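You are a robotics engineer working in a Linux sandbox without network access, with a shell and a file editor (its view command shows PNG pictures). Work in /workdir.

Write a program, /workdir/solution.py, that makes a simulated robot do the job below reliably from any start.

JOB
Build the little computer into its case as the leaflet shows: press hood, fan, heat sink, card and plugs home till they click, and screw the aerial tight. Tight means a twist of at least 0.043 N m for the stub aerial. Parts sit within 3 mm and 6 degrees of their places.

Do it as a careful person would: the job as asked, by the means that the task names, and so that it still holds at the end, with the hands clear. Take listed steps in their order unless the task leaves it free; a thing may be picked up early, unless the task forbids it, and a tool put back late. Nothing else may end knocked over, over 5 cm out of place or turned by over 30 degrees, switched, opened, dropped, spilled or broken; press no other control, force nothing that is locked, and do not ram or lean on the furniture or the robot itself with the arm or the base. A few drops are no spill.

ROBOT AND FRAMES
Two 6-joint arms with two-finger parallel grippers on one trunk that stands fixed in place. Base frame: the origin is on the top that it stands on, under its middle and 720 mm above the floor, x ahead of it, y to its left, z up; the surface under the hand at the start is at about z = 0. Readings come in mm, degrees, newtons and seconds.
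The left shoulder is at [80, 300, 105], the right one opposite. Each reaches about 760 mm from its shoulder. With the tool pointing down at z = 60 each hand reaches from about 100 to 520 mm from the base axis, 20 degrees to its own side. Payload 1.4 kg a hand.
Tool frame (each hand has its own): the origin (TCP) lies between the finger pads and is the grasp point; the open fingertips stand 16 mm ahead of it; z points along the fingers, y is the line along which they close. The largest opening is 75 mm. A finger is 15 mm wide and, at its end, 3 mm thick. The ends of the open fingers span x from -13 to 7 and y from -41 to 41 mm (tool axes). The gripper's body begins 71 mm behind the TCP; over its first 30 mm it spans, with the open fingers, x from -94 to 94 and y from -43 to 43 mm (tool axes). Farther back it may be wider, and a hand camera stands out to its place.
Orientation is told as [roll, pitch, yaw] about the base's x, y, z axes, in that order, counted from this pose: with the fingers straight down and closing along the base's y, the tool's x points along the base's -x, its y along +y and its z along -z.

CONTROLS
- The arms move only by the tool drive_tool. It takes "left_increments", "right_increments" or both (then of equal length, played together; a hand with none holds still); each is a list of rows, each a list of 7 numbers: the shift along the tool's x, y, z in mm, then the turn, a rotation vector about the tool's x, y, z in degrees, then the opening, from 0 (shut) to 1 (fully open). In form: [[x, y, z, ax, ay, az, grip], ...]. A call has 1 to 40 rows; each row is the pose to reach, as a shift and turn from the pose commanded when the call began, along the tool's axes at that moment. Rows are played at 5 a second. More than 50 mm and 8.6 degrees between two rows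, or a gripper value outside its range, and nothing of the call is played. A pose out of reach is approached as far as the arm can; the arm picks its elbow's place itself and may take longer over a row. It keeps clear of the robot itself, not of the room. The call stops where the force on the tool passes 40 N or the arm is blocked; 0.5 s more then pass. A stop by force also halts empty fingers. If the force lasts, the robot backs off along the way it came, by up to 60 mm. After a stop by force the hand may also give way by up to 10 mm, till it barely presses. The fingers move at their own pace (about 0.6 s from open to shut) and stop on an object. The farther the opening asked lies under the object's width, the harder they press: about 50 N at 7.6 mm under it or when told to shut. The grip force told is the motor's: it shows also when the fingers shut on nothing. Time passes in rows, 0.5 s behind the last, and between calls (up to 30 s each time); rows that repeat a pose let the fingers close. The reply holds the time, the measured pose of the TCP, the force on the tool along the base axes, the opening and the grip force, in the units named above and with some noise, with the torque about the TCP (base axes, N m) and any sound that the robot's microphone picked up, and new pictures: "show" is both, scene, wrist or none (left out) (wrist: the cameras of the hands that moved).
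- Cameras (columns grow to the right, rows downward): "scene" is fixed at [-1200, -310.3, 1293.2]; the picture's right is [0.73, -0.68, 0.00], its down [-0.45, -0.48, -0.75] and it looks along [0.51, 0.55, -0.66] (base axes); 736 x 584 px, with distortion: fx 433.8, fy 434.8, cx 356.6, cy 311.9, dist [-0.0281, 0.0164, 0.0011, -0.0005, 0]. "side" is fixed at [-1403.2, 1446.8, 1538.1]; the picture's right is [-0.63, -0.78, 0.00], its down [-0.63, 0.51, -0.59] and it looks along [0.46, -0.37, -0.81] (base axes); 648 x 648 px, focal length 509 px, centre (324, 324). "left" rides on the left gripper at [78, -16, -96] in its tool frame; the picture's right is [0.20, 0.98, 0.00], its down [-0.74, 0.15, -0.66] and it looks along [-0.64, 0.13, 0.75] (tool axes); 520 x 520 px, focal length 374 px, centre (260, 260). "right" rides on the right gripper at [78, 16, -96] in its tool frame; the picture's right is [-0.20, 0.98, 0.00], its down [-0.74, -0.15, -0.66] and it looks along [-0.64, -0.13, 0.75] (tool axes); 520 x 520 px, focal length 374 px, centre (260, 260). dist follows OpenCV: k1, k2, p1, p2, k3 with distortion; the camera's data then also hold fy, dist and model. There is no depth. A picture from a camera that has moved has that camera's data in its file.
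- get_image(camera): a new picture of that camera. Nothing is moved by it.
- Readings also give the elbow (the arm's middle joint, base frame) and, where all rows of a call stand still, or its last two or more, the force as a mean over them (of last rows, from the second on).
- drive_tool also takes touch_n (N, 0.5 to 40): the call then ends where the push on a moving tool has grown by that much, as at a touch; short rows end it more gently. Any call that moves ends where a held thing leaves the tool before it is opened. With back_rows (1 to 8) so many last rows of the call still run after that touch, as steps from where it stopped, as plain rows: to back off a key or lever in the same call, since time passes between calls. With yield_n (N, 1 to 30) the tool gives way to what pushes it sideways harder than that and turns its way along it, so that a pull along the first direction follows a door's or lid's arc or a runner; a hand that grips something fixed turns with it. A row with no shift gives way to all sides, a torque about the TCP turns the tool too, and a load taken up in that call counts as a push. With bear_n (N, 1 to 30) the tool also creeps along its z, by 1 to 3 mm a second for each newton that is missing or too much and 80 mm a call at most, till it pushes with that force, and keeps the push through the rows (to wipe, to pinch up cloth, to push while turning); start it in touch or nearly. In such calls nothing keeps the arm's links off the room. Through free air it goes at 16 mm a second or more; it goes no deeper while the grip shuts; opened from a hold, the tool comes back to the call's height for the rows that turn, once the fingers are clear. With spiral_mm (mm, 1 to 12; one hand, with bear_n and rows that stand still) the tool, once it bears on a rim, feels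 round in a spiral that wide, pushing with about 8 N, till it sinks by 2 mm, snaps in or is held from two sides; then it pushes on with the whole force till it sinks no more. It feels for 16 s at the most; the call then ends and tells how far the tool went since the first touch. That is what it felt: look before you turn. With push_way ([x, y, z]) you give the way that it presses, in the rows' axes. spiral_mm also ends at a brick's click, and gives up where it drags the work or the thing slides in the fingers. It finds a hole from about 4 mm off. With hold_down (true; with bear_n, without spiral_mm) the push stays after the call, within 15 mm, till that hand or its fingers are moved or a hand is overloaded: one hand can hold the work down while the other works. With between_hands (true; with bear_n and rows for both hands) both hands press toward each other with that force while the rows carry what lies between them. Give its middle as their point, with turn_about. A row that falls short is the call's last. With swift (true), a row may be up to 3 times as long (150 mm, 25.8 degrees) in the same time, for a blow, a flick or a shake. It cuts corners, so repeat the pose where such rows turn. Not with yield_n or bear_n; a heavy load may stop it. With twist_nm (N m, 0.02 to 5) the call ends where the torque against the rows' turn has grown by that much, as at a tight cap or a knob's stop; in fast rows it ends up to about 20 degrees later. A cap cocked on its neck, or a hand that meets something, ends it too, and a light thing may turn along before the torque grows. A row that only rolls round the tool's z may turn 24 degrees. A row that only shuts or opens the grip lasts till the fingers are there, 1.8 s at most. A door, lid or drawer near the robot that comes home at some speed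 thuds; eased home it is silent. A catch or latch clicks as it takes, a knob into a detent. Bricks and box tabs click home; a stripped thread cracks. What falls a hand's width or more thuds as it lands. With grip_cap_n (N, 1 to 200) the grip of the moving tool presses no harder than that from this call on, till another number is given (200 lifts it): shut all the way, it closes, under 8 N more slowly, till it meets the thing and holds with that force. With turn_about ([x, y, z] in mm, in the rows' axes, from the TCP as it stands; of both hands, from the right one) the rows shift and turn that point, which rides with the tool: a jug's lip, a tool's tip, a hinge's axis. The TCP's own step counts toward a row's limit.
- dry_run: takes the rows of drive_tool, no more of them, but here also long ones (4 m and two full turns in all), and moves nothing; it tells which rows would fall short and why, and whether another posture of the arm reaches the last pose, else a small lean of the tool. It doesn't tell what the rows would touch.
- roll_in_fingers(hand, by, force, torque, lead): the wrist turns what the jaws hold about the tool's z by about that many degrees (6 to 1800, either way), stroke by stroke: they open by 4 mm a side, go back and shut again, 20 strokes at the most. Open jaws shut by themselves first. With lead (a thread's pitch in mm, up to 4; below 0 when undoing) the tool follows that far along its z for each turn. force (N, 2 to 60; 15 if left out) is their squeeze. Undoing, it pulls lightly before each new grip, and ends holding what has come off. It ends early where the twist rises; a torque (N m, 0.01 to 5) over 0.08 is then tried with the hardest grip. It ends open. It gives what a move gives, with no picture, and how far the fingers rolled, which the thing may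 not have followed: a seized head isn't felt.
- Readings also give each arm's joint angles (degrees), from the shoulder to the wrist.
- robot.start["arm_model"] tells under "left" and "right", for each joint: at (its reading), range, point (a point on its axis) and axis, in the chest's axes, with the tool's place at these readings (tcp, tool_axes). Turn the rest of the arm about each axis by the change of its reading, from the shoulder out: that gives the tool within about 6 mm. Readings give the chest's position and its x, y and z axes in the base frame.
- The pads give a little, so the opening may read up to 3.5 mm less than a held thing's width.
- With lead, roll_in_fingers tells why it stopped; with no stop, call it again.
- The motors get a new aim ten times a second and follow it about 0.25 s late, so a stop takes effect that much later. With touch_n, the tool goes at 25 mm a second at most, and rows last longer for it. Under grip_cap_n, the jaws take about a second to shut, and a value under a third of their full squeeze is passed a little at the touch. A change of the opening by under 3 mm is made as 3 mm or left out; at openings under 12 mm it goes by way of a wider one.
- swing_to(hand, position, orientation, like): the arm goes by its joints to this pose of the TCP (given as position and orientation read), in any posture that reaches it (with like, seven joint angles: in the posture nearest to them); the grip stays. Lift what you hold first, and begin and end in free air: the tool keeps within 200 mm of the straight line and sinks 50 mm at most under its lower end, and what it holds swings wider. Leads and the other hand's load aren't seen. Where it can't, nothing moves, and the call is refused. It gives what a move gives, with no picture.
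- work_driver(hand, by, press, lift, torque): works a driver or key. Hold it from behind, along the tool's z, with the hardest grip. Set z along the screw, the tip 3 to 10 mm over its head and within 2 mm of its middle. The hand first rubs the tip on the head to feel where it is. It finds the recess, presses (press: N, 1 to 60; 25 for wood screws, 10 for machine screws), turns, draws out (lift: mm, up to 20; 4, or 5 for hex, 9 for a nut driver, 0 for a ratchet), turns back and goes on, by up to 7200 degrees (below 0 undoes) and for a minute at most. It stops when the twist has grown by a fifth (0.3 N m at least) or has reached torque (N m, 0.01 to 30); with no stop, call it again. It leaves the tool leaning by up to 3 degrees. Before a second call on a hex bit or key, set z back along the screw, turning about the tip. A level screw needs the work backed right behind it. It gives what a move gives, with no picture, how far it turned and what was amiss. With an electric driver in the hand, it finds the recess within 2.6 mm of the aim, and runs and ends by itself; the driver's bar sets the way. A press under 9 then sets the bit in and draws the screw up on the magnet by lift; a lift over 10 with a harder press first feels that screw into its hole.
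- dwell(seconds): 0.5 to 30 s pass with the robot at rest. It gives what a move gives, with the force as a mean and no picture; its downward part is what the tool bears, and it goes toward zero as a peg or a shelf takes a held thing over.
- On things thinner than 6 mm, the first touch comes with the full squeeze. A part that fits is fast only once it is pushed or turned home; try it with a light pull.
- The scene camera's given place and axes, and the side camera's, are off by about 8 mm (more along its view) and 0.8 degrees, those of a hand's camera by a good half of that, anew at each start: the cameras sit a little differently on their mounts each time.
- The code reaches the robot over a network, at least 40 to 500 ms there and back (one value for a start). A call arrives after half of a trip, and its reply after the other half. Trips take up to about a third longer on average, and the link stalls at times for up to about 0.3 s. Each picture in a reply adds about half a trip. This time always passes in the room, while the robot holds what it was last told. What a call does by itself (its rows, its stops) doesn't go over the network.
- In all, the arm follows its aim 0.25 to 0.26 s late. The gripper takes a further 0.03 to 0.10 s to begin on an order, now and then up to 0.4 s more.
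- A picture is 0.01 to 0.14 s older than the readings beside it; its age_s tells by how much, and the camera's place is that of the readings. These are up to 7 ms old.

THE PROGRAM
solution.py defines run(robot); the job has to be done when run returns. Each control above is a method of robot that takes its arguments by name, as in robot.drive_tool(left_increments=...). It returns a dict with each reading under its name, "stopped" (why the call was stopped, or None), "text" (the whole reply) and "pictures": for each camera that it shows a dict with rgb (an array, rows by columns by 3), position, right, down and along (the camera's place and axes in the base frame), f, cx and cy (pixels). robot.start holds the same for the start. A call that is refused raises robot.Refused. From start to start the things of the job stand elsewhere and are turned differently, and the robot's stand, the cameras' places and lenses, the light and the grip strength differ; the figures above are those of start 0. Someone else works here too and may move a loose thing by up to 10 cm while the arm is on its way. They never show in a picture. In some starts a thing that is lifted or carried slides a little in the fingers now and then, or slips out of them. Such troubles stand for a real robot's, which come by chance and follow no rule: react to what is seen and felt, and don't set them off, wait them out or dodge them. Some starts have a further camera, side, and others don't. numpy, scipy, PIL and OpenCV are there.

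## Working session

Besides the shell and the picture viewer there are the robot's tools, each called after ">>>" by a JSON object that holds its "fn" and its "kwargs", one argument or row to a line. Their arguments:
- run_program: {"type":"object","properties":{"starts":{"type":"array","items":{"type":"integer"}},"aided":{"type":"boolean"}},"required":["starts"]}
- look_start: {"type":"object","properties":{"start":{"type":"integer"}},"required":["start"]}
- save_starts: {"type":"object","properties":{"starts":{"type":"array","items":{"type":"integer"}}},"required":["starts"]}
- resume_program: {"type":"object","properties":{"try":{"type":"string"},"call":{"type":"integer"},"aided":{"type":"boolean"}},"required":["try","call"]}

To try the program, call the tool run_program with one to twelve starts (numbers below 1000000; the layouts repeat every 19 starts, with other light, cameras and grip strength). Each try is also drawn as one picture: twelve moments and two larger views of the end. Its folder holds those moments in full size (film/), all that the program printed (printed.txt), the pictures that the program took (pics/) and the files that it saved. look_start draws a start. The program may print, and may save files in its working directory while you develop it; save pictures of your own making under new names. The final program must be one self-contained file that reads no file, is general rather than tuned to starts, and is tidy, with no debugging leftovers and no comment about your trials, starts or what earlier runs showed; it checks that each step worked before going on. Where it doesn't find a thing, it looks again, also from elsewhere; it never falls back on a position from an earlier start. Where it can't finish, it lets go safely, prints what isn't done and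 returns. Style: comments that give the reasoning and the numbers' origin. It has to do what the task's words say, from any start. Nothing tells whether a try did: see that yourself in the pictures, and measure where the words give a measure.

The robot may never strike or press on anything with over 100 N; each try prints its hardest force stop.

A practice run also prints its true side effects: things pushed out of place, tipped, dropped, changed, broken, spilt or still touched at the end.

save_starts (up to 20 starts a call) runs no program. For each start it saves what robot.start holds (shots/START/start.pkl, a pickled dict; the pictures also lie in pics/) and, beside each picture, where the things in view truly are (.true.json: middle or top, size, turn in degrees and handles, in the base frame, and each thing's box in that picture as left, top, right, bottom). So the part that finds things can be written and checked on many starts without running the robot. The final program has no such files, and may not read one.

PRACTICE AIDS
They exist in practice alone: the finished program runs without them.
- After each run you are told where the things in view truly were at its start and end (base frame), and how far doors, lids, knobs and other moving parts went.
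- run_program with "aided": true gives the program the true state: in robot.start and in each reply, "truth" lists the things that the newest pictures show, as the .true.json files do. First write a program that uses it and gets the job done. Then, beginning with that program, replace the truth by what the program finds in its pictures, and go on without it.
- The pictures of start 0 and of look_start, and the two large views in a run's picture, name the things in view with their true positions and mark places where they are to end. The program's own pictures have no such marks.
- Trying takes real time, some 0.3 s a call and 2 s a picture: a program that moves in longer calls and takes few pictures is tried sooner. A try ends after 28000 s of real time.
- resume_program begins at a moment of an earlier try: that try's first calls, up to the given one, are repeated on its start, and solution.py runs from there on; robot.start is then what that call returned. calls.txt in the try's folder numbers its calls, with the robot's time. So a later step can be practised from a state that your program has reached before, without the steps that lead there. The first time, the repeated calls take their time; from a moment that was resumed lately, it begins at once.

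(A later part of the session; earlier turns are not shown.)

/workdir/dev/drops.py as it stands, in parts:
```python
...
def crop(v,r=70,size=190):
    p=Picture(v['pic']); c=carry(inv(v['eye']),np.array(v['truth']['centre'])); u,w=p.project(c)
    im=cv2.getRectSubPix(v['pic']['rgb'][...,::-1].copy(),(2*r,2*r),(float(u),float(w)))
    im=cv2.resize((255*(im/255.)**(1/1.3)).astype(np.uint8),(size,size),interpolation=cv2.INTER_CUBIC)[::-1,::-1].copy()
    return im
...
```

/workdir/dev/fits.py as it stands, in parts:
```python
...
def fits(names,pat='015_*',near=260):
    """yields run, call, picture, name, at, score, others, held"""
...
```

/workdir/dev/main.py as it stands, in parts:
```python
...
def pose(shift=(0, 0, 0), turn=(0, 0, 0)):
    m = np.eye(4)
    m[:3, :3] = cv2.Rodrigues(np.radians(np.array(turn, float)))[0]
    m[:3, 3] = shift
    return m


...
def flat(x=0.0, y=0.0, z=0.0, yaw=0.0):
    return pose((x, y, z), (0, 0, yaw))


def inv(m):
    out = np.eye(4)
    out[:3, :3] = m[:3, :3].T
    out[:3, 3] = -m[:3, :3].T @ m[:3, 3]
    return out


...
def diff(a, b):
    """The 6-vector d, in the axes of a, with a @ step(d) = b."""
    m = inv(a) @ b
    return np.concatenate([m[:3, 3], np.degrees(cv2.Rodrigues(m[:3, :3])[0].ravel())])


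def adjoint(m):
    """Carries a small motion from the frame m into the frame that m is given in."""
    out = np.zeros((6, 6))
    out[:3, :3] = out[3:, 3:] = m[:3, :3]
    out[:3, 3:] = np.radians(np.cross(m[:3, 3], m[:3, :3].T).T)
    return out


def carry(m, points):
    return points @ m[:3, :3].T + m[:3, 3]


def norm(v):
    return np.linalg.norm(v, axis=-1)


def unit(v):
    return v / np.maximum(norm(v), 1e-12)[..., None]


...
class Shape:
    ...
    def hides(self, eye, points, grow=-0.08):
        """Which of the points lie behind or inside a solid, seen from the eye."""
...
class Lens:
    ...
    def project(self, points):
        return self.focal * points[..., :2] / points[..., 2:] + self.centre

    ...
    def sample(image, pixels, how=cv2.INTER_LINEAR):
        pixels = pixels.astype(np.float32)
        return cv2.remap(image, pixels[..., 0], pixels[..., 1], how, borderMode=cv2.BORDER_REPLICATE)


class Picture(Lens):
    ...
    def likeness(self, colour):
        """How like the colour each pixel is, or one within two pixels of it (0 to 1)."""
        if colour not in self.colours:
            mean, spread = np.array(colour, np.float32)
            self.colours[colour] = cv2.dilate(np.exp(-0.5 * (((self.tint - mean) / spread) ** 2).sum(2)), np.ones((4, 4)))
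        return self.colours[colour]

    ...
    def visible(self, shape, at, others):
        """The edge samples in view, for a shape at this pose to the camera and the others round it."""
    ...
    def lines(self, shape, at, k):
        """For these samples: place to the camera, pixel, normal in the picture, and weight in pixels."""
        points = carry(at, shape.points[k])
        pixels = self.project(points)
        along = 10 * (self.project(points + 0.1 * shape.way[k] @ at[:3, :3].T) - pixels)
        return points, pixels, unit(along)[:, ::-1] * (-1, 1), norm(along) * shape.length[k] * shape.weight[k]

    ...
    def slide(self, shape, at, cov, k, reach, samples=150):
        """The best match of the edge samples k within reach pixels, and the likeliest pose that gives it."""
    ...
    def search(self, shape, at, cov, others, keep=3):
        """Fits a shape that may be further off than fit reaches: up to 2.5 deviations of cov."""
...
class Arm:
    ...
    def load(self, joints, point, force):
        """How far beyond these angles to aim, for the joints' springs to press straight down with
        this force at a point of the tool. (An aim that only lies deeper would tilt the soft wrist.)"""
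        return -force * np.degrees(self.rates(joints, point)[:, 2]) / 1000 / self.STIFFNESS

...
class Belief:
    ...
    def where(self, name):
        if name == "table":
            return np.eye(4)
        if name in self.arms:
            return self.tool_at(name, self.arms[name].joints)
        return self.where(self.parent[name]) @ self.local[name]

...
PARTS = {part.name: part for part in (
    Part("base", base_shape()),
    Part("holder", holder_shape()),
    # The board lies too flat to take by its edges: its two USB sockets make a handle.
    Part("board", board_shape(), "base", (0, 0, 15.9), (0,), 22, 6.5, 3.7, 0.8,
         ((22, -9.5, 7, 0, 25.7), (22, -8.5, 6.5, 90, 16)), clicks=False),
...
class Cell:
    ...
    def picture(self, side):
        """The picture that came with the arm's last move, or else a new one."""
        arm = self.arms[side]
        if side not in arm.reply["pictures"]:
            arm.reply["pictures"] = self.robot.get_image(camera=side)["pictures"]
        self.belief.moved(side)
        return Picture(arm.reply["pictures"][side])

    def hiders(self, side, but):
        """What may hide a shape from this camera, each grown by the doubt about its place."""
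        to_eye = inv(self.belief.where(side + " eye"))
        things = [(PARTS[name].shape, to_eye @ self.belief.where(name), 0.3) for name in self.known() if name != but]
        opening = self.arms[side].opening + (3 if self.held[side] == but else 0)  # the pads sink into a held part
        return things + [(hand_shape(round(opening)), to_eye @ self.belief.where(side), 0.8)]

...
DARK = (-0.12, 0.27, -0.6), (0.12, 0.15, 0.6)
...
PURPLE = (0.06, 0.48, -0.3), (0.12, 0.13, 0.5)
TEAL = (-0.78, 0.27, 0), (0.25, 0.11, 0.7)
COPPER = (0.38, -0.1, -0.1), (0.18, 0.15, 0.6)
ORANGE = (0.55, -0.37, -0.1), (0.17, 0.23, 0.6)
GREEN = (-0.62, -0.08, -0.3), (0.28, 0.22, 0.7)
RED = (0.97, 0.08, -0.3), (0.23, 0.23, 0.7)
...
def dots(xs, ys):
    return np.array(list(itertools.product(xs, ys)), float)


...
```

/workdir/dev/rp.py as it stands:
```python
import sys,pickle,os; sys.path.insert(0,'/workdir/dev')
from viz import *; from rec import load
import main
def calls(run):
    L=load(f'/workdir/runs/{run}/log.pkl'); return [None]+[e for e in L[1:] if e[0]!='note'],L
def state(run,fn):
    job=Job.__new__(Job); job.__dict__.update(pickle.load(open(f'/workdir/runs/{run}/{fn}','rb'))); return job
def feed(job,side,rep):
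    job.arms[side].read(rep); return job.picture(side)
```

View /tmp/a.png

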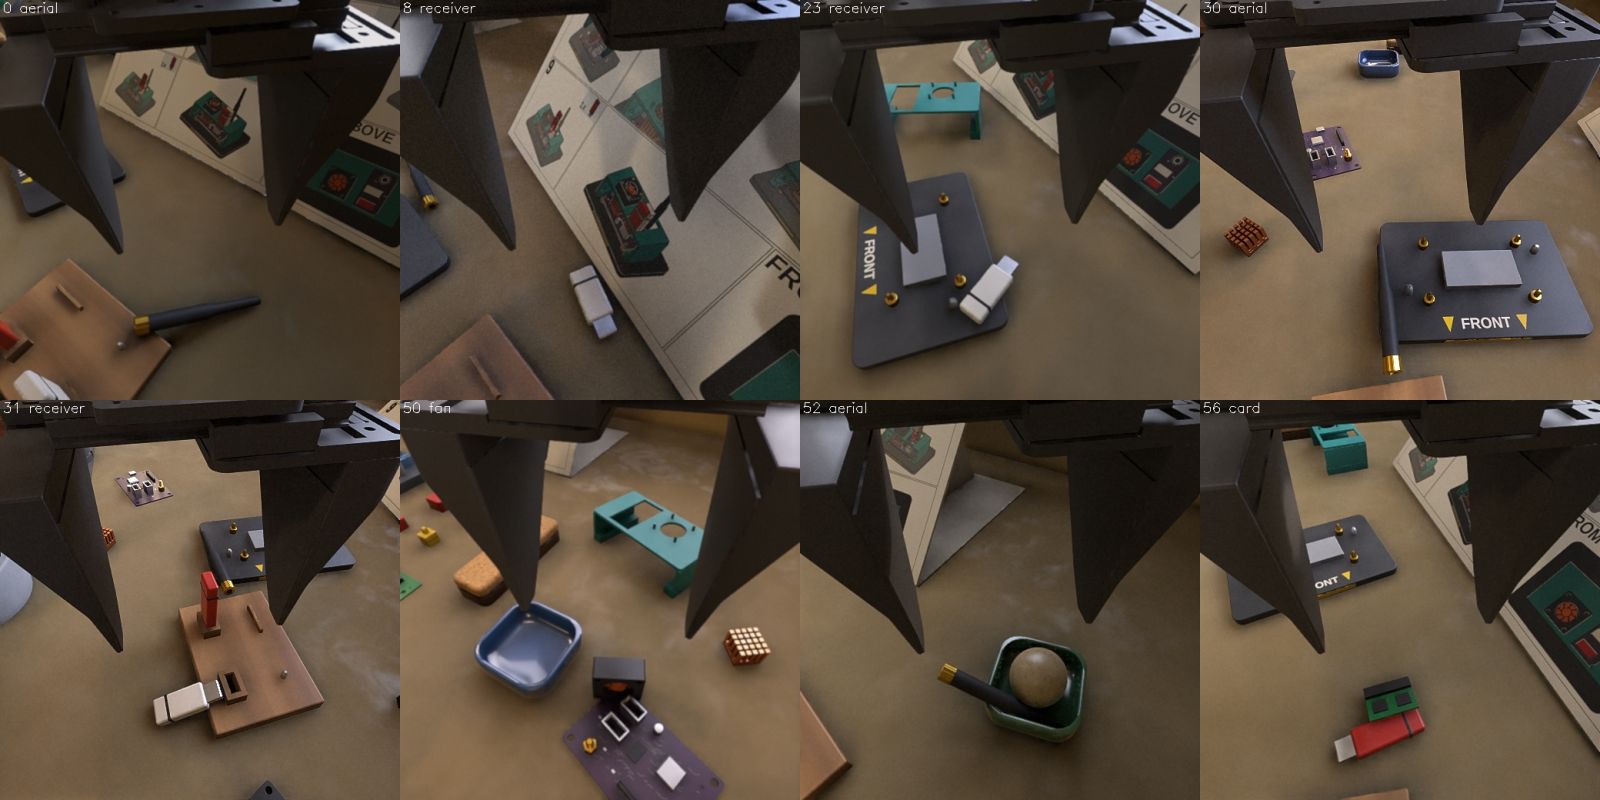

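```bash
cd /workdir/dev; cat > seek1.py <<'EOF'
from rp import *
import time
WHITE=(-0.1,0.22,0.85),(0.08,0.12,0.4)
COL={'board':[PURPLE],'heat sink':[COPPER],'card':[GREEN,DARK],'hood':[TEAL],'fan':[DARK,ORANGE],'aerial':[DARK],'receiver':[WHITE],'stick':[RED]}
def rests(part):
    sides=[pose(turn=(90,0,0))@flat(yaw=a) for a in range(0,360//len(part.turns),90)]
    return [np.eye(4),pose(turn=(180,0,0))]+sides
def about(point,m): return pose(point)@m@pose(-point)
def spot(job,side,picture,name,dbg=False):
    part=PARTS[name]; shape=part.shape; eye=job.belief.where(side+' eye'); others=job.hiders(side,name)
    colour=np.max([picture.likeness(c) for c in COL[name]],0)
    inner=shape.middle+0.6*(shape.sparse-shape.middle)
    shift=np.diag([1,1,1,1e-6,1e-6,1e-6])
    def tinted(at): return picture.sample(colour,picture.project(carry(at,inner))[None]).mean()
    def rate(at,reach):
        k=picture.visible(shape,at,others)
        votes,at=picture.slide(shape,at,shift,k,reach,80)
        return votes*np.sqrt(picture.lines(shape,at,k)[3].sum())*min(tinted(at)+0.1,0.6),at
    def best(found,n):
        out=[]
        for m,at in sorted(found,key=lambda f:-f[0]):
            if len(out)==n: break
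            if all(norm(d[:3])>6 or norm(d[3:])>12 for d in (diff(o@pose(shape.middle),at@pose(shape.middle)) for _,o in out)): out.append((m,at))
        return out
    # candidates
    blob=cv2.blur(picture.likeness(COL[name][0]),(15,15))
    px=dots(range(10,515,10),range(10,515,10)); rays=np.c_[(px-picture.centre)/picture.focal,np.ones(len(px))]
    down=rays@eye[2,:3]; pts=rays*((10-eye[2,3])/np.minimum(down,-.2))[:,None]
    v=picture.sample(blob,px[None])[0]*(norm(pts)<330)*~others[-1][0].hides(inv(others[-1][1])[:3,3],carry(inv(others[-1][1]),pts),2)
    found=[]; nc=0
    while v.max()>0.4 and nc<12:
        i=v.argmax(); near=norm(pts-pts[i])<max(shape.radius,25)
        w=v*near; p=carry(eye,w@pts/w.sum()); v=v*~near; nc+=1
        for rest in rests(part):
            for yaw in range(0,360 if abs(rest[2,2])<.5 else 360//len(part.turns),12):
                at=flat(yaw=yaw)@rest@pose(-shape.middle); at=pose((*p[:2],2-carry(at,shape.sparse)[:,2].min()))@at
                found.append(rate(inv(eye)@at,int(15+0.8*shape.radius)))
    if not found: return [],0
    beam=best(found,8)
    for turn,n in ((14,6),(10,5),(5,4)):
        found=list(beam)
        for _,at in beam:
            c=carry(at,shape.middle)
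            for t in itertools.product((-1,0,1),repeat=3):
                if any(t): found.append(rate(about(c,pose(turn=turn*unit(np.array(t,float))))@at,8))
            for s in (-.05,.05): found.append(rate(pose(c*s)@at,6))
        beam=best(found,n)
    to=adjoint(pose(shape.middle)); fits=[]
    for _,at in beam:
        ray=np.r_[unit(inv(at)[:3,3]-shape.middle),0,0,0]
        cov=to@(np.diag([4,4,4,25,25,25])+64*np.outer(ray,ray))@to.T
        fit=picture.search(shape,at,cov,others)
        fits.append(((fit.score-.3)*np.sqrt(fit.pixels)*min(tinted(fit.at)+.1,.6),fit,tinted(fit.at)))
    return sorted(fits,key=lambda f:-f[0]),nc
def one(i):
    d=D[i]; job=state(d['run'],d['state']); txt=''; ims=[]
    for v in d['views']:
        t0=time.process_time(); pic=feed(job,v['side'],v['reply']); fits,nc=spot(job,v['side'],pic,d['name']); eye=job.belief.where(v['side']+' eye'); sh=PARTS[d['name']].shape; t=v['truth']
        txt+=f"\n{i:2d} {d['name']:9s} t{t['tilt']:3d} nc{nc:2d} {time.process_time()-t0:4.1f}s "
        for e,f,c in fits[:3]:
            w=eye@f.at; tilt=np.degrees(np.arccos(w[2,2])); err=carry(w,sh.middle)-t['centre']
            ok=norm(err[:2])<8 and abs(tilt-t['tilt'])<15
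            txt+=f" | {'OK' if ok else '--'} e{e:4.1f} s{f.score:.2f} c{c:.2f} dt{tilt-t['tilt']:4.0f} d{norm(err[:2]):4.1f} z{err[2]:4.0f}"
    return txt
D=pickle.load(open('drops.pkl','rb'))
if __name__=='__main__':
    from multiprocessing import Pool
    ids=[int(a) for a in sys.argv[1:]] or sorted((i for i in range(60) if i not in (13,21,29,37,44,51,17,25,33,12,19,27)),key=lambda i:D[i]['name'])
    with Pool(2) as p:
        for t in p.imap(one,ids): print(t,end='',flush=True)
EOF
time python seek1.py
```

```text
 0 aerial    t100 nc 4  1.7s  | -- e 4.3 s0.64 c0.76 dt   3 d 8.8 z   6 | -- e 4.2 s0.63 c0.76 dt   2 d 8.4 z   5 | -- e 3.3 s0.57 c0.76 dt -24 d 9.7 z   8
 0 aerial    t100 nc 3  1.7s  | -- e 4.3 s0.64 c0.70 dt   2 d10.1 z   8 | -- e 4.2 s0.63 c0.69 dt   3 d 9.9 z   9 | -- e 4.2 s0.63 c0.69 dt   2 d10.2 z   7
 7 aerial    t 90 nc 4  1.8s  | -- e 5.4 s0.74 c0.80 dt   5 d13.8 z   3 | -- e 5.4 s0.74 c0.81 dt   6 d13.9 z   3 | -- e 5.3 s0.73 c0.81 dt   6 d14.0 z   3
 7 aerial    t 90 nc 7  2.0s  | -- e 5.8 s0.76 c0.83 dt  -6 d15.4 z   8 | -- e 5.8 s0.76 c0.83 dt  -5 d15.3 z   7 | -- e 5.8 s0.76 c0.83 dt  -5 d15.3 z   7
14 aerial    t 90 nc 9  2.1s  | OK e 5.8 s0.77 c0.89 dt   3 d 5.8 z   3 | OK e 5.8 s0.76 c0.88 dt   3 d 5.7 z   3 | OK e 5.8 s0.77 c0.89 dt   3 d 5.7 z   3
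14 aerial    t 90 nc 5  1.8s  | OK e 5.2 s0.72 c0.87 dt  -3 d 3.0 z   4 | OK e 5.1 s0.71 c0.88 dt  -7 d 4.1 z   7 | OK e 5.1 s0.70 c0.88 dt  -5 d 3.7 z   6
22 aerial    t 99 nc 4  1.8s  | OK e 4.8 s0.68 c0.82 dt   2 d 5.2 z   4 | OK e 4.7 s0.68 c0.81 dt   2 d 5.1 z   5 | OK e 4.7 s0.68 c0.82 dt   2 d 5.3 z   4
22 aerial    t 99 nc 2  1.6s  | OK e 5.8 s0.76 c0.78 dt   2 d 3.4 z   4 | OK e 5.7 s0.75 c0.77 dt   1 d 3.1 z   3 | OK e 5.7 s0.75 c0.78 dt   1 d 3.0 z   3
30 aerial    t 90 nc 7  1.9s  | OK e 3.9 s0.61 c0.88 dt   2 d 7.7 z  -3 | -- e 3.9 s0.64 c0.89 dt  -4 d 8.1 z  -7 | -- e 3.8 s0.66 c0.89 dt  -4 d 8.1 z  -7
30 aerial    t 90 nc 8  2.0s  | OK e 3.4 s0.64 c0.77 dt  10 d 5.2 z  -5 | OK e 3.3 s0.57 c0.74 dt   5 d 6.0 z  -1 | OK e 3.1 s0.62 c0.77 dt  12 d 5.3 z  -5
38 aerial    t  0 nc 4  1.7s  | -- e 1.2 s0.51 c0.57 dt  98 d138.5 z   7 | -- e 1.1 s0.50 c0.57 dt  96 d139.6 z   5 | -- e 0.8 s0.44 c0.55 dt 109 d175.8 z -19
38 aerial    t  0 nc 4  1.8s  | OK e 4.8 s0.73 c0.51 dt   0 d 6.6 z  -0 | OK e 4.8 s0.73 c0.51 dt   1 d 7.3 z  -2 | OK e 4.8 s0.73 c0.51 dt   1 d 7.4 z  -2
45 aerial    t  0 nc 8  2.1s  | OK e 3.4 s0.71 c0.34 dt   1 d 3.2 z   0 | OK e 3.4 s0.72 c0.33 dt   1 d 3.2 z  -1 | OK e 3.4 s0.71 c0.34 dt   1 d 3.3 z  -1
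45 aerial    t  0 nc 4  1.8s  | OK e 3.3 s0.64 c0.40 dt   1 d 7.3 z   2 | OK e 3.2 s0.63 c0.39 dt   1 d 7.9 z   1 | OK e 3.2 s0.63 c0.39 dt   1 d 8.0 z   1
52 aerial    t111 nc 1  1.5s  | -- e 1.1 s0.39 c0.64 dt -45 d 8.4 z -16 | -- e 0.9 s0.37 c0.62 dt -40 d 8.6 z -16 | -- e 0.8 s0.37 c0.65 dt -15 d 6.7 z   3
52 aerial    t111 nc 1  1.6s  | OK e 3.1 s0.53 c0.70 dt  -3 d 3.7 z  14 | OK e 2.8 s0.52 c0.75 dt  -3 d 3.5 z   5 | OK e 2.8 s0.52 c0.74 dt  -1 d 3.3 z  11
20 board     t  0 nc 2  3.0s  | -- e 7.5 s0.80 c0.62 dt 179 d11.6 z -16 | -- e 7.3 s0.78 c0.66 dt 179 d11.6 z -16 | -- e 6.8 s0.57 c0.68 dt   1 d11.5 z   0
20 board     t  0 nc 2  3.3s  | -- e 7.5 s0.60 c0.62 dt   0 d12.4 z  -0 | -- e 7.5 s0.60 c0.62 dt   0 d12.4 z  -0 | -- e 7.5 s0.60 c0.62 dt   0 d12.4 z  -0
28 board     t  8 nc 2  3.3s  | OK e11.3 s0.73 c0.63 dt   1 d 3.9 z   1 | OK e11.2 s0.73 c0.63 dt   1 d 3.9 z   1 | OK e11.2 s0.73 c0.63 dt   1 d 3.9 z   1
28 board     t  8 nc 3  3.9s  | OK e 9.6 s0.68 c0.71 dt   1 d 4.9 z   1 | OK e 9.6 s0.68 c0.71 dt   1 d 4.9 z   1 | OK e 9.6 s0.68 c0.71 dt   1 d 4.9 z   1
36 board     t 11 nc 1  2.9s  | OK e 5.1 s0.68 c0.21 dt  -0 d 7.4 z   2 | OK e 5.1 s0.68 c0.21 dt  -0 d 7.4 z   2 | OK e 5.1 s0.68 c0.21 dt  -0 d 7.4 z   2
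36 board     t 11 nc 2  3.4s  | -- e 8.1 s0.61 c0.71 dt  -0 d 9.6 z   2 | -- e 8.1 s0.61 c0.71 dt  -0 d 9.6 z   2 | -- e 8.1 s0.61 c0.71 dt  -0 d 9.6 z   2
58 board     t  0 nc 2  3.2s  | -- e10.3 s0.71 c0.49 dt   0 d 8.5 z  -0 | -- e10.3 s0.71 c0.49 dt   0 d 8.5 z  -0 | -- e10.3 s0.71 c0.49 dt   0 d 8.5 z  -0
58 board     t  0 nc 2  3.3s  | -- e10.1 s0.70 c0.68 dt   0 d10.6 z  -0 | -- e10.1 s0.70 c0.68 dt   0 d10.6 z  -0 | -- e10.1 s0.70 c0.68 dt   0 d10.6 z  -0
 4 card      t 97 nc 3  2.1s  | OK e 6.0 s0.75 c0.48 dt  -4 d 6.4 z  -1 | OK e 6.0 s0.75 c0.48 dt  -4 d 6.4 z  -1 | OK e 6.0 s0.75 c0.48 dt  -4 d 6.4 z  -1
 4 card      t 97 nc 2  1.8s  | -- e 6.4 s0.77 c0.89 dt  -3 d 8.7 z  -1 | -- e 6.4 s0.77 c0.89 dt  -2 d 8.6 z  -0 | -- e 6.4 s0.77 c0.89 dt  -2 d 8.6 z  -0
11 card      t  0 nc 8  3.2s  | OK e 5.3 s0.67 c0.94 dt   1 d 3.9 z  -1 | OK e 5.2 s0.67 c0.94 dt   1 d 3.9 z  -1 | OK e 5.2 s0.67 c0.94 dt   0 d 3.8 z  -1
11 card      t  0 nc 8  3.0s  | OK e 4.8 s0.64 c0.86 dt   0 d 3.2 z   0 | OK e 4.8 s0.64 c0.86 dt   0 d 3.4 z   1 | OK e 4.8 s0.64 c0.86 dt   1 d 4.0 z   2
18 card      t  0 nc 3  2.0s  | -- e 4.2 s0.76 c0.77 dt 161 d11.8 z   3 | -- e 3.4 s0.74 c0.78 dt 163 d12.9 z   5 | OK e 3.1 s0.53 c0.79 dt   1 d 7.1 z  -3
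18 card      t  0 nc 1  1.6s  | -- e 3.0 s0.53 c0.58 dt   0 d12.2 z  -3 | -- e 3.0 s0.53 c0.58 dt   0 d12.2 z  -3 | -- e 2.9 s0.52 c0.59 dt   6 d 9.3 z   5
26 card      t 97 nc 1  1.5s  | OK e 4.5 s0.63 c0.95 dt  -4 d 6.3 z  -0 | OK e 4.5 s0.65 c0.95 dt  -2 d 5.6 z   2 | OK e 4.3 s0.62 c0.95 dt  -3 d 5.9 z   1
26 card      t 97 nc 1  1.6s  | OK e 5.2 s0.67 c0.90 dt   1 d 3.5 z  -0 | OK e 5.1 s0.67 c0.90 dt   1 d 3.4 z  -0 | OK e 5.1 s0.67 c0.90 dt   0 d 3.4 z  -0
34 card      t180 nc 5  2.4s  | -- e 2.3 s0.49 c0.53 dt -67 d120.2 z  10 | -- e 2.3 s0.49 c0.53 dt -66 d120.3 z  10 | -- e 2.1 s0.48 c0.53 dt -65 d119.2 z  12
34 card      t180 nc10  3.3s  | -- e 2.7 s0.48 c0.61 dt -64 d89.9 z   6 | -- e 2.7 s0.48 c0.62 dt -65 d89.0 z   6 | -- e 2.2 s0.45 c0.61 dt -64 d65.0 z   6
42 card      t  0 nc 1  1.6s  | OK e 4.1 s0.79 c0.26 dt   0 d 1.2 z  -3 | OK e 4.0 s0.79 c0.26 dt   0 d 1.2 z  -3 | OK e 3.7 s0.79 c0.24 dt   0 d 1.2 z  -2
42 card      t  0 nc 1  1.7s  | OK e 3.0 s0.52 c0.91 dt   0 d 5.3 z  -2 | OK e 3.0 s0.52 c0.90 dt   0 d 5.3 z  -2 | OK e 3.0 s0.52 c0.91 dt   0 d 5.2 z  -2
49 card      t  0 nc 3  2.0s  | -- e 4.5 s0.63 c0.67 dt   0 d10.5 z  -2 | -- e 4.5 s0.63 c0.67 dt   0 d10.6 z  -2 | -- e 4.5 s0.63 c0.67 dt   0 d10.5 z  -2
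49 card      t  0 nc 1  1.6s  | -- e 2.9 s0.57 c0.38 dt   1 d12.1 z  -5 | -- e 2.9 s0.57 c0.38 dt   1 d11.9 z  -4 | -- e 2.9 s0.57 c0.38 dt   1 d12.1 z  -4
56 card      t 69 nc 8  3.1s  | OK e 6.4 s0.87 c0.87 dt   3 d 7.4 z  -1 | OK e 6.4 s0.88 c0.87 dt   4 d 7.4 z  -1 | OK e 6.4 s0.87 c0.87 dt   3 d 7.4 z  -1
56 card      t 69 nc 9  3.4s  | OK e 5.9 s0.71 c0.46 dt  -0 d 5.0 z   2 | OK e 5.9 s0.71 c0.46 dt   0 d 5.0 z   2 | OK e 5.6 s0.70 c0.46 dt   1 d 5.1 z   2
 5 fan       t  0 nc12  2.4s  | OK e 8.2 s0.84 c0.72 dt   0 d 7.8 z  -0 | OK e 8.2 s0.84 c0.72 dt   0 d 7.8 z  -0 | OK e 8.2 s0.84 c0.72 dt   0 d 7.8 z  -0
 5 fan       t  0 nc12  2.4s  | -- e 8.1 s0.83 c0.74 dt   1 d 8.3 z   0 | -- e 8.0 s0.83 c0.74 dt   1 d 8.4 z   0 | -- e 8.0 s0.83 c0.74 dt   1 d 8.3 z   0
35 fan       t 28 nc12  2.3s  | -- e 5.8 s0.91 c0.38 dt 124 d 7.7 z   1 | -- e 5.8 s0.91 c0.38 dt 124 d 7.7 z   1 | -- e 1.9 s0.53 c0.44 dt 148 d16.5 z -41
35 fan       t 28 nc11  2.5s  | -- e 7.3 s0.86 c0.43 dt  -0 d 8.6 z   1 | -- e 7.3 s0.86 c0.43 dt  -0 d 8.6 z   1 | -- e 7.3 s0.86 c0.43 dt  -0 d 8.6 z   1
43 fan       t  0 nc12  2.5s  | OK e 6.9 s0.75 c0.72 dt   1 d 1.1 z  -2 | OK e 6.9 s0.75 c0.72 dt   1 d 1.1 z  -2 | OK e 6.9 s0.74 c0.72 dt   1 d 1.2 z  -2
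43 fan       t  0 nc11  2.4s  | OK e 8.1 s0.82 c0.68 dt   0 d 3.8 z  -1 | OK e 8.0 s0.82 c0.68 dt   0 d 3.8 z  -1 | OK e 8.0 s0.82 c0.68 dt   0 d 3.8 z  -1
50 fan       t 90 nc 9  2.2s  | -- e 4.8 s0.80 c0.56 dt  -1 d10.8 z   1 | -- e 3.9 s0.60 c0.48 dt   0 d10.8 z   1 | -- e 3.9 s0.60 c0.48 dt   0 d10.7 z   1
50 fan       t 90 nc 9  2.2s  | -- e 5.0 s0.86 c0.85 dt  -0 d10.2 z   2 | -- e 5.0 s0.86 c0.82 dt   0 d10.2 z   2 | -- e 5.0 s0.86 c0.85 dt  -0 d10.2 z   2
57 fan       t  0 nc12  2.6s  | OK e 8.7 s0.89 c0.76 dt   1 d 6.0 z  -1 | OK e 8.7 s0.89 c0.76 dt   1 d 6.0 z  -1 | OK e 8.7 s0.89 c0.76 dt   1 d 6.0 z  -1
57 fan       t  0 nc 8  2.2s  | OK e 7.3 s0.79 c0.62 dt   0 d 4.8 z  -0 | OK e 7.3 s0.79 c0.62 dt   0 d 4.8 z  -0 | OK e 7.3 s0.79 c0.62 dt   1 d 4.8 z  -0
 3 heat sink t  0 nc 1  2.5s  | -- e 7.1 s0.74 c0.90 dt   1 d10.4 z   2 | -- e 7.1 s0.74 c0.90 dt   1 d10.4 z   2 | -- e 7.1 s0.74 c0.90 dt   1 d10.3 z   2
 3 heat sink t  0 nc 1  2.4s  | -- e 5.9 s0.67 c0.91 dt   0 d11.9 z   1 | -- e 5.9 s0.67 c0.91 dt   0 d11.9 z   1 | -- e 5.9 s0.67 c0.91 dt   0 d11.9 z   1
10 heat sink t  0 nc 1  2.5s  | OK e 5.8 s0.65 c0.81 dt   0 d 8.0 z  -0 | OK e 5.8 s0.65 c0.83 dt   0 d 8.0 z  -0 | OK e 5.8 s0.65 c0.81 dt   0 d 8.0 z  -0
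10 heat sink t  0 nc 3  2.6s  | OK e 7.1 s0.73 c0.92 dt   1 d 6.3 z   1 | OK e 7.0 s0.73 c0.92 dt   1 d 6.3 z   1 | OK e 7.0 s0.73 c0.92 dt   1 d 6.2 z   0
41 heat sink t 90 nc 5  2.7s  | OK e 2.0 s0.43 c0.79 dt   1 d 2.6 z   0 | OK e 2.0 s0.43 c0.79 dt   1 d 2.5 z  -0 | OK e 1.7 s0.41 c0.76 dt   1 d 2.5 z  -1
41 heat sink t 90 nc 8  3.1s  | -- e 4.0 s0.68 c0.97 dt  15 d 5.3 z   3 | -- e 3.9 s0.62 c0.97 dt  15 d 5.7 z   1 | OK e 2.8 s0.48 c0.97 dt  10 d 4.7 z   1
48 heat sink t  0 nc 2  2.4s  | -- e 6.7 s0.71 c0.85 dt   0 d10.8 z   2 | -- e 6.7 s0.71 c0.85 dt   1 d10.8 z   2 | -- e 6.7 s0.71 c0.85 dt   0 d10.7 z   2
48 heat sink t  0 nc 1  2.4s  | -- e 5.0 s0.62 c0.91 dt   2 d11.3 z   0 | -- e 5.0 s0.62 c0.91 dt   2 d11.2 z   0 | -- e 5.0 s0.62 c0.91 dt   2 d11.3 z   0
55 heat sink t180 nc 1  2.2s  | -- e 0.9 s0.37 c0.91 dt -87 d17.2 z  29 | -- e 0.8 s0.37 c0.91 dt -86 d 9.2 z   1 | -- e 0.8 s0.36 c0.91 dt -87 d16.7 z  27
55 heat sink t180 nc 2  2.5s  | -- e 2.4 s0.47 c0.49 dt -78 d12.6 z  -8 | -- e 2.4 s0.47 c0.49 dt -78 d12.4 z  -8 | -- e 2.4 s0.47 c0.49 dt -78 d12.9 z  -9
 6 hood      t  0 nc 3  5.1s  | -- e 3.9 s0.46 c0.46 dt 171 d12.2 z  25 | -- e 3.9 s0.46 c0.46 dt 171 d12.2 z  25 | -- e 1.6 s0.37 c0.48 dt  10 d28.1 z -16
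 6 hood      t  0 nc 4  6.2s  | -- e12.0 s0.77 c0.45 dt   0 d12.1 z   2 | -- e12.0 s0.77 c0.45 dt   0 d12.1 z   2 | -- e12.0 s0.77 c0.45 dt   0 d12.1 z   2
59 hood      t  0 nc 3  4.9s  | OK e12.0 s0.80 c0.44 dt   1 d 7.9 z   2 | OK e12.0 s0.80 c0.44 dt   1 d 7.9 z   2 | OK e12.0 s0.80 c0.44 dt   1 d 7.9 z   2
59 hood      t  0 nc 3  5.2s  | -- e11.5 s0.73 c0.45 dt   0 d 8.4 z   2 | -- e11.5 s0.73 c0.45 dt   0 d 8.4 z   2 | -- e11.5 s0.73 c0.45 dt   0 d 8.4 z   2
 1 receiver  t  0 nc 1  1.6s  | -- e 3.1 s0.70 c0.74 dt 158 d16.1 z -30 | -- e 2.9 s0.69 c0.75 dt 151 d14.9 z -27 | -- e 2.8 s0.66 c0.74 dt 158 d14.8 z -27
 1 receiver  t  0 nc 4  2.1s  | -- e 4.2 s0.76 c0.69 dt   1 d13.5 z   1 | -- e 4.2 s0.76 c0.69 dt   0 d13.2 z   2 | -- e 4.2 s0.76 c0.69 dt   1 d13.9 z  -0
 8 receiver  t 90 nc12  3.7s  | OK e 4.6 s0.73 c0.77 dt   1 d 6.7 z   4 | OK e 4.5 s0.73 c0.77 dt   1 d 6.7 z   3 | OK e 4.5 s0.72 c0.77 dt   1 d 6.8 z   3
 8 receiver  t 90 nc12  3.7s  | OK e 4.6 s0.74 c0.68 dt  -2 d 4.5 z  -1 | OK e 4.4 s0.72 c0.67 dt  -4 d 2.1 z  -7 | OK e 4.4 s0.72 c0.67 dt  -4 d 2.1 z  -7
15 receiver  t 90 nc 5  2.4s  | OK e 3.6 s0.65 c0.92 dt  13 d 0.9 z   5 | OK e 3.6 s0.64 c0.90 dt   0 d 0.8 z   2 | OK e 3.3 s0.61 c0.92 dt  -8 d 1.1 z   2
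15 receiver  t 90 nc 7  2.7s  | OK e 4.9 s0.79 c0.92 dt  -1 d 1.1 z  -2 | OK e 4.9 s0.78 c0.92 dt  -2 d 0.6 z  -0 | OK e 4.1 s0.71 c0.91 dt   6 d 5.1 z -11
23 receiver  t 90 nc10  3.2s  | OK e 5.2 s0.80 c0.91 dt  -2 d 6.0 z   3 | OK e 5.2 s0.79 c0.91 dt  -2 d 6.0 z   3 | OK e 5.1 s0.79 c0.91 dt  -3 d 6.0 z   3
23 receiver  t 90 nc 6  2.3s  | OK e 5.0 s0.77 c0.91 dt  -2 d 3.3 z   3 | OK e 4.9 s0.77 c0.91 dt  -2 d 3.3 z   3 | OK e 4.9 s0.77 c0.90 dt  -1 d 3.3 z   3
31 receiver  t109 nc 3  1.9s  | -- e 5.0 s0.78 c0.85 dt   5 d 9.6 z   2 | -- e 5.0 s0.78 c0.85 dt   5 d 9.6 z   3 | -- e 5.0 s0.78 c0.85 dt   5 d 9.6 z   2
31 receiver  t109 nc 6  2.3s  | OK e 5.7 s0.85 c0.87 dt  -0 d 7.5 z  -2 | OK e 5.7 s0.85 c0.87 dt  -0 d 7.5 z  -2 | OK e 5.7 s0.85 c0.87 dt  -1 d 7.5 z  -2
39 receiver  t121 nc 3  1.9s  | OK e 4.8 s0.76 c0.93 dt   4 d 3.4 z  -3 | OK e 4.6 s0.74 c0.93 dt   2 d 3.6 z  -4 | -- e 3.9 s0.72 c0.92 dt -18 d 4.1 z  -5
39 receiver  t121 nc 2  1.7s  | OK e 4.7 s0.74 c0.84 dt   1 d 5.0 z   1 | OK e 4.7 s0.74 c0.84 dt   1 d 5.1 z   1 | OK e 3.7 s0.65 c0.77 dt  -2 d 4.0 z   4
46 receiver  t  0 nc12  3.6s  | -- e 2.5 s0.58 c0.54 dt  96 d75.2 z -15 | -- e 2.5 s0.57 c0.53 dt  93 d69.0 z  -5 | -- e 2.3 s0.57 c0.50 dt  96 d91.8 z -37
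46 receiver  t  0 nc12  3.6s  | -- e 2.8 s0.68 c0.36 dt   0 d 9.9 z  -0 | -- e 2.7 s0.68 c0.36 dt   0 d 9.6 z   0 | -- e 2.7 s0.68 c0.35 dt   1 d 8.9 z   2
53 receiver  t 90 nc 4  2.0s  | OK e 4.2 s0.72 c0.93 dt  -9 d 4.3 z  -8 | OK e 4.2 s0.73 c0.93 dt -10 d 4.3 z  -8 | OK e 4.2 s0.71 c0.93 dt  -7 d 4.0 z  -7
53 receiver  t 90 nc 2  1.6s  | OK e 4.7 s0.76 c0.90 dt  -4 d 2.6 z   1 | OK e 4.6 s0.76 c0.90 dt  -4 d 2.6 z   1 | OK e 4.6 s0.75 c0.90 dt  -3 d 2.6 z   1
 2 stick     t 90 nc 2  1.7s  | OK e 4.4 s0.72 c0.69 dt  -8 d 6.4 z  -7 | -- e 4.1 s0.71 c0.74 dt  -9 d 8.5 z -19 | -- e 4.1 s0.71 c0.73 dt  -8 d 8.4 z -19
 2 stick     t 90 nc 2  1.7s  | -- e 5.0 s0.78 c0.73 dt  11 d 9.3 z -15 | -- e 4.9 s0.77 c0.73 dt  11 d 9.0 z -15 | -- e 4.7 s0.75 c0.73 dt  11 d 9.0 z -15
 9 stick     t 90 nc 2  1.7s  | OK e 4.1 s0.68 c0.63 dt  -1 d 7.1 z  -1 | -- e 2.1 s0.85 c0.63 dt   9 d 9.7 z  -7 | -- e 2.0 s0.79 c0.67 dt  -1 d 8.7 z  -8
 9 stick     t 90 nc 1  1.5s  | OK e 4.3 s0.68 c0.61 dt  -2 d 4.2 z  -0 | OK e 3.9 s0.67 c0.62 dt -10 d 4.0 z  -0 | OK e 3.5 s0.70 c0.60 dt  -1 d 3.2 z  -5
16 stick     t100 nc 2  1.7s  | OK e 3.5 s0.66 c0.74 dt  -3 d 7.4 z  -5 | OK e 3.4 s0.65 c0.73 dt  -1 d 6.2 z  -1 | -- e 3.3 s0.64 c0.74 dt  -6 d 8.7 z  -8
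16 stick     t100 nc 2  1.7s  | OK e 4.9 s0.79 c0.69 dt   1 d 1.2 z  -3 | OK e 4.9 s0.79 c0.69 dt   1 d 1.3 z  -3 | -- e 3.0 s0.64 c0.69 dt   3 d11.5 z -28
24 stick     t  0 nc 1  1.5s  | -- e 3.7 s0.71 c0.81 dt   2 d 9.6 z  -6 | -- e 3.7 s0.71 c0.81 dt   2 d 9.7 z  -6 | -- e 3.7 s0.71 c0.81 dt   2 d 9.5 z  -5
24 stick     t  0 nc 1  1.5s  | OK e 4.2 s0.75 c0.96 dt   1 d 3.2 z  -4 | OK e 4.2 s0.75 c0.96 dt   1 d 3.2 z  -4 | OK e 4.2 s0.74 c0.96 dt   1 d 3.2 z  -4
32 stick     t 90 nc 1  1.5s  | -- e 5.2 s0.79 c0.86 dt  -3 d 8.9 z  -1 | -- e 5.1 s0.78 c0.86 dt  -2 d 8.9 z  -1 | -- e 5.1 s0.78 c0.86 dt  -2 d 8.9 z  -1
32 stick     t 90 nc 2  1.7s  | -- e 4.7 s0.74 c0.73 dt   1 d 9.6 z  -1 | -- e 4.7 s0.74 c0.73 dt   1 d 9.6 z  -1 | -- e 4.6 s0.73 c0.72 dt   1 d 9.6 z  -1
40 stick     t 90 nc 1  1.5s  | OK e 3.7 s0.67 c0.79 dt  -0 d 1.1 z  -3 | OK e 3.7 s0.68 c0.79 dt  -9 d 7.0 z -16 | OK e 3.5 s0.65 c0.80 dt  11 d 5.7 z -15
40 stick     t 90 nc 1  1.6s  | OK e 4.3 s0.71 c0.67 dt   0 d 6.2 z  -3 | OK e 4.3 s0.72 c0.67 dt   1 d 5.8 z  -2 | OK e 4.2 s0.72 c0.67 dt   1 d 5.7 z  -2
47 stick     t 90 nc 2  1.7s  | OK e 4.2 s0.69 c0.69 dt  -2 d 1.3 z  -2 | OK e 3.8 s0.64 c0.69 dt   0 d 0.8 z  -1 | OK e 3.8 s0.64 c0.69 dt   1 d 0.7 z  -1
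47 stick     t 90 nc 2  1.7s  | -- e 4.0 s0.72 c0.45 dt  10 d10.7 z -16 | -- e 4.0 s0.72 c0.45 dt   9 d10.5 z -15 | -- e 3.8 s0.69 c0.45 dt  10 d10.7 z -16
54 stick     t 90 nc 3  2.0s  | OK e 4.6 s0.72 c0.69 dt   2 d 4.6 z  -1 | OK e 4.4 s0.71 c0.69 dt  -1 d 4.6 z  -2 | OK e 4.4 s0.71 c0.69 dt   3 d 4.6 z   0
54 stick     t 90 nc 1  1.6s  | OK e 4.3 s0.72 c0.63 dt -10 d 6.4 z -17 | OK e 4.1 s0.68 c0.60 dt  -2 d 3.0 z  -3 | OK e 4.1 s0.67 c0.60 dt   0 d 3.3 z  -1
real	1m55.576s
user	3m48.736s
sys	0m0.489s
```

```bash
cd /workdir/dev; cat > _t.py <<'EOF'
from seek1 import *
from drops import crop
ims=[]
for i in (55,41,34,50):
    for v in D[i]['views']: ims.append(crop(v,45 if i!=50 else 60,400))
cv2.imwrite('/tmp/a.png',np.vstack([np.hstack(ims[:4]),np.hstack(ims[4:])]))
EOF
python _t.py
```

```text
(no output)
```

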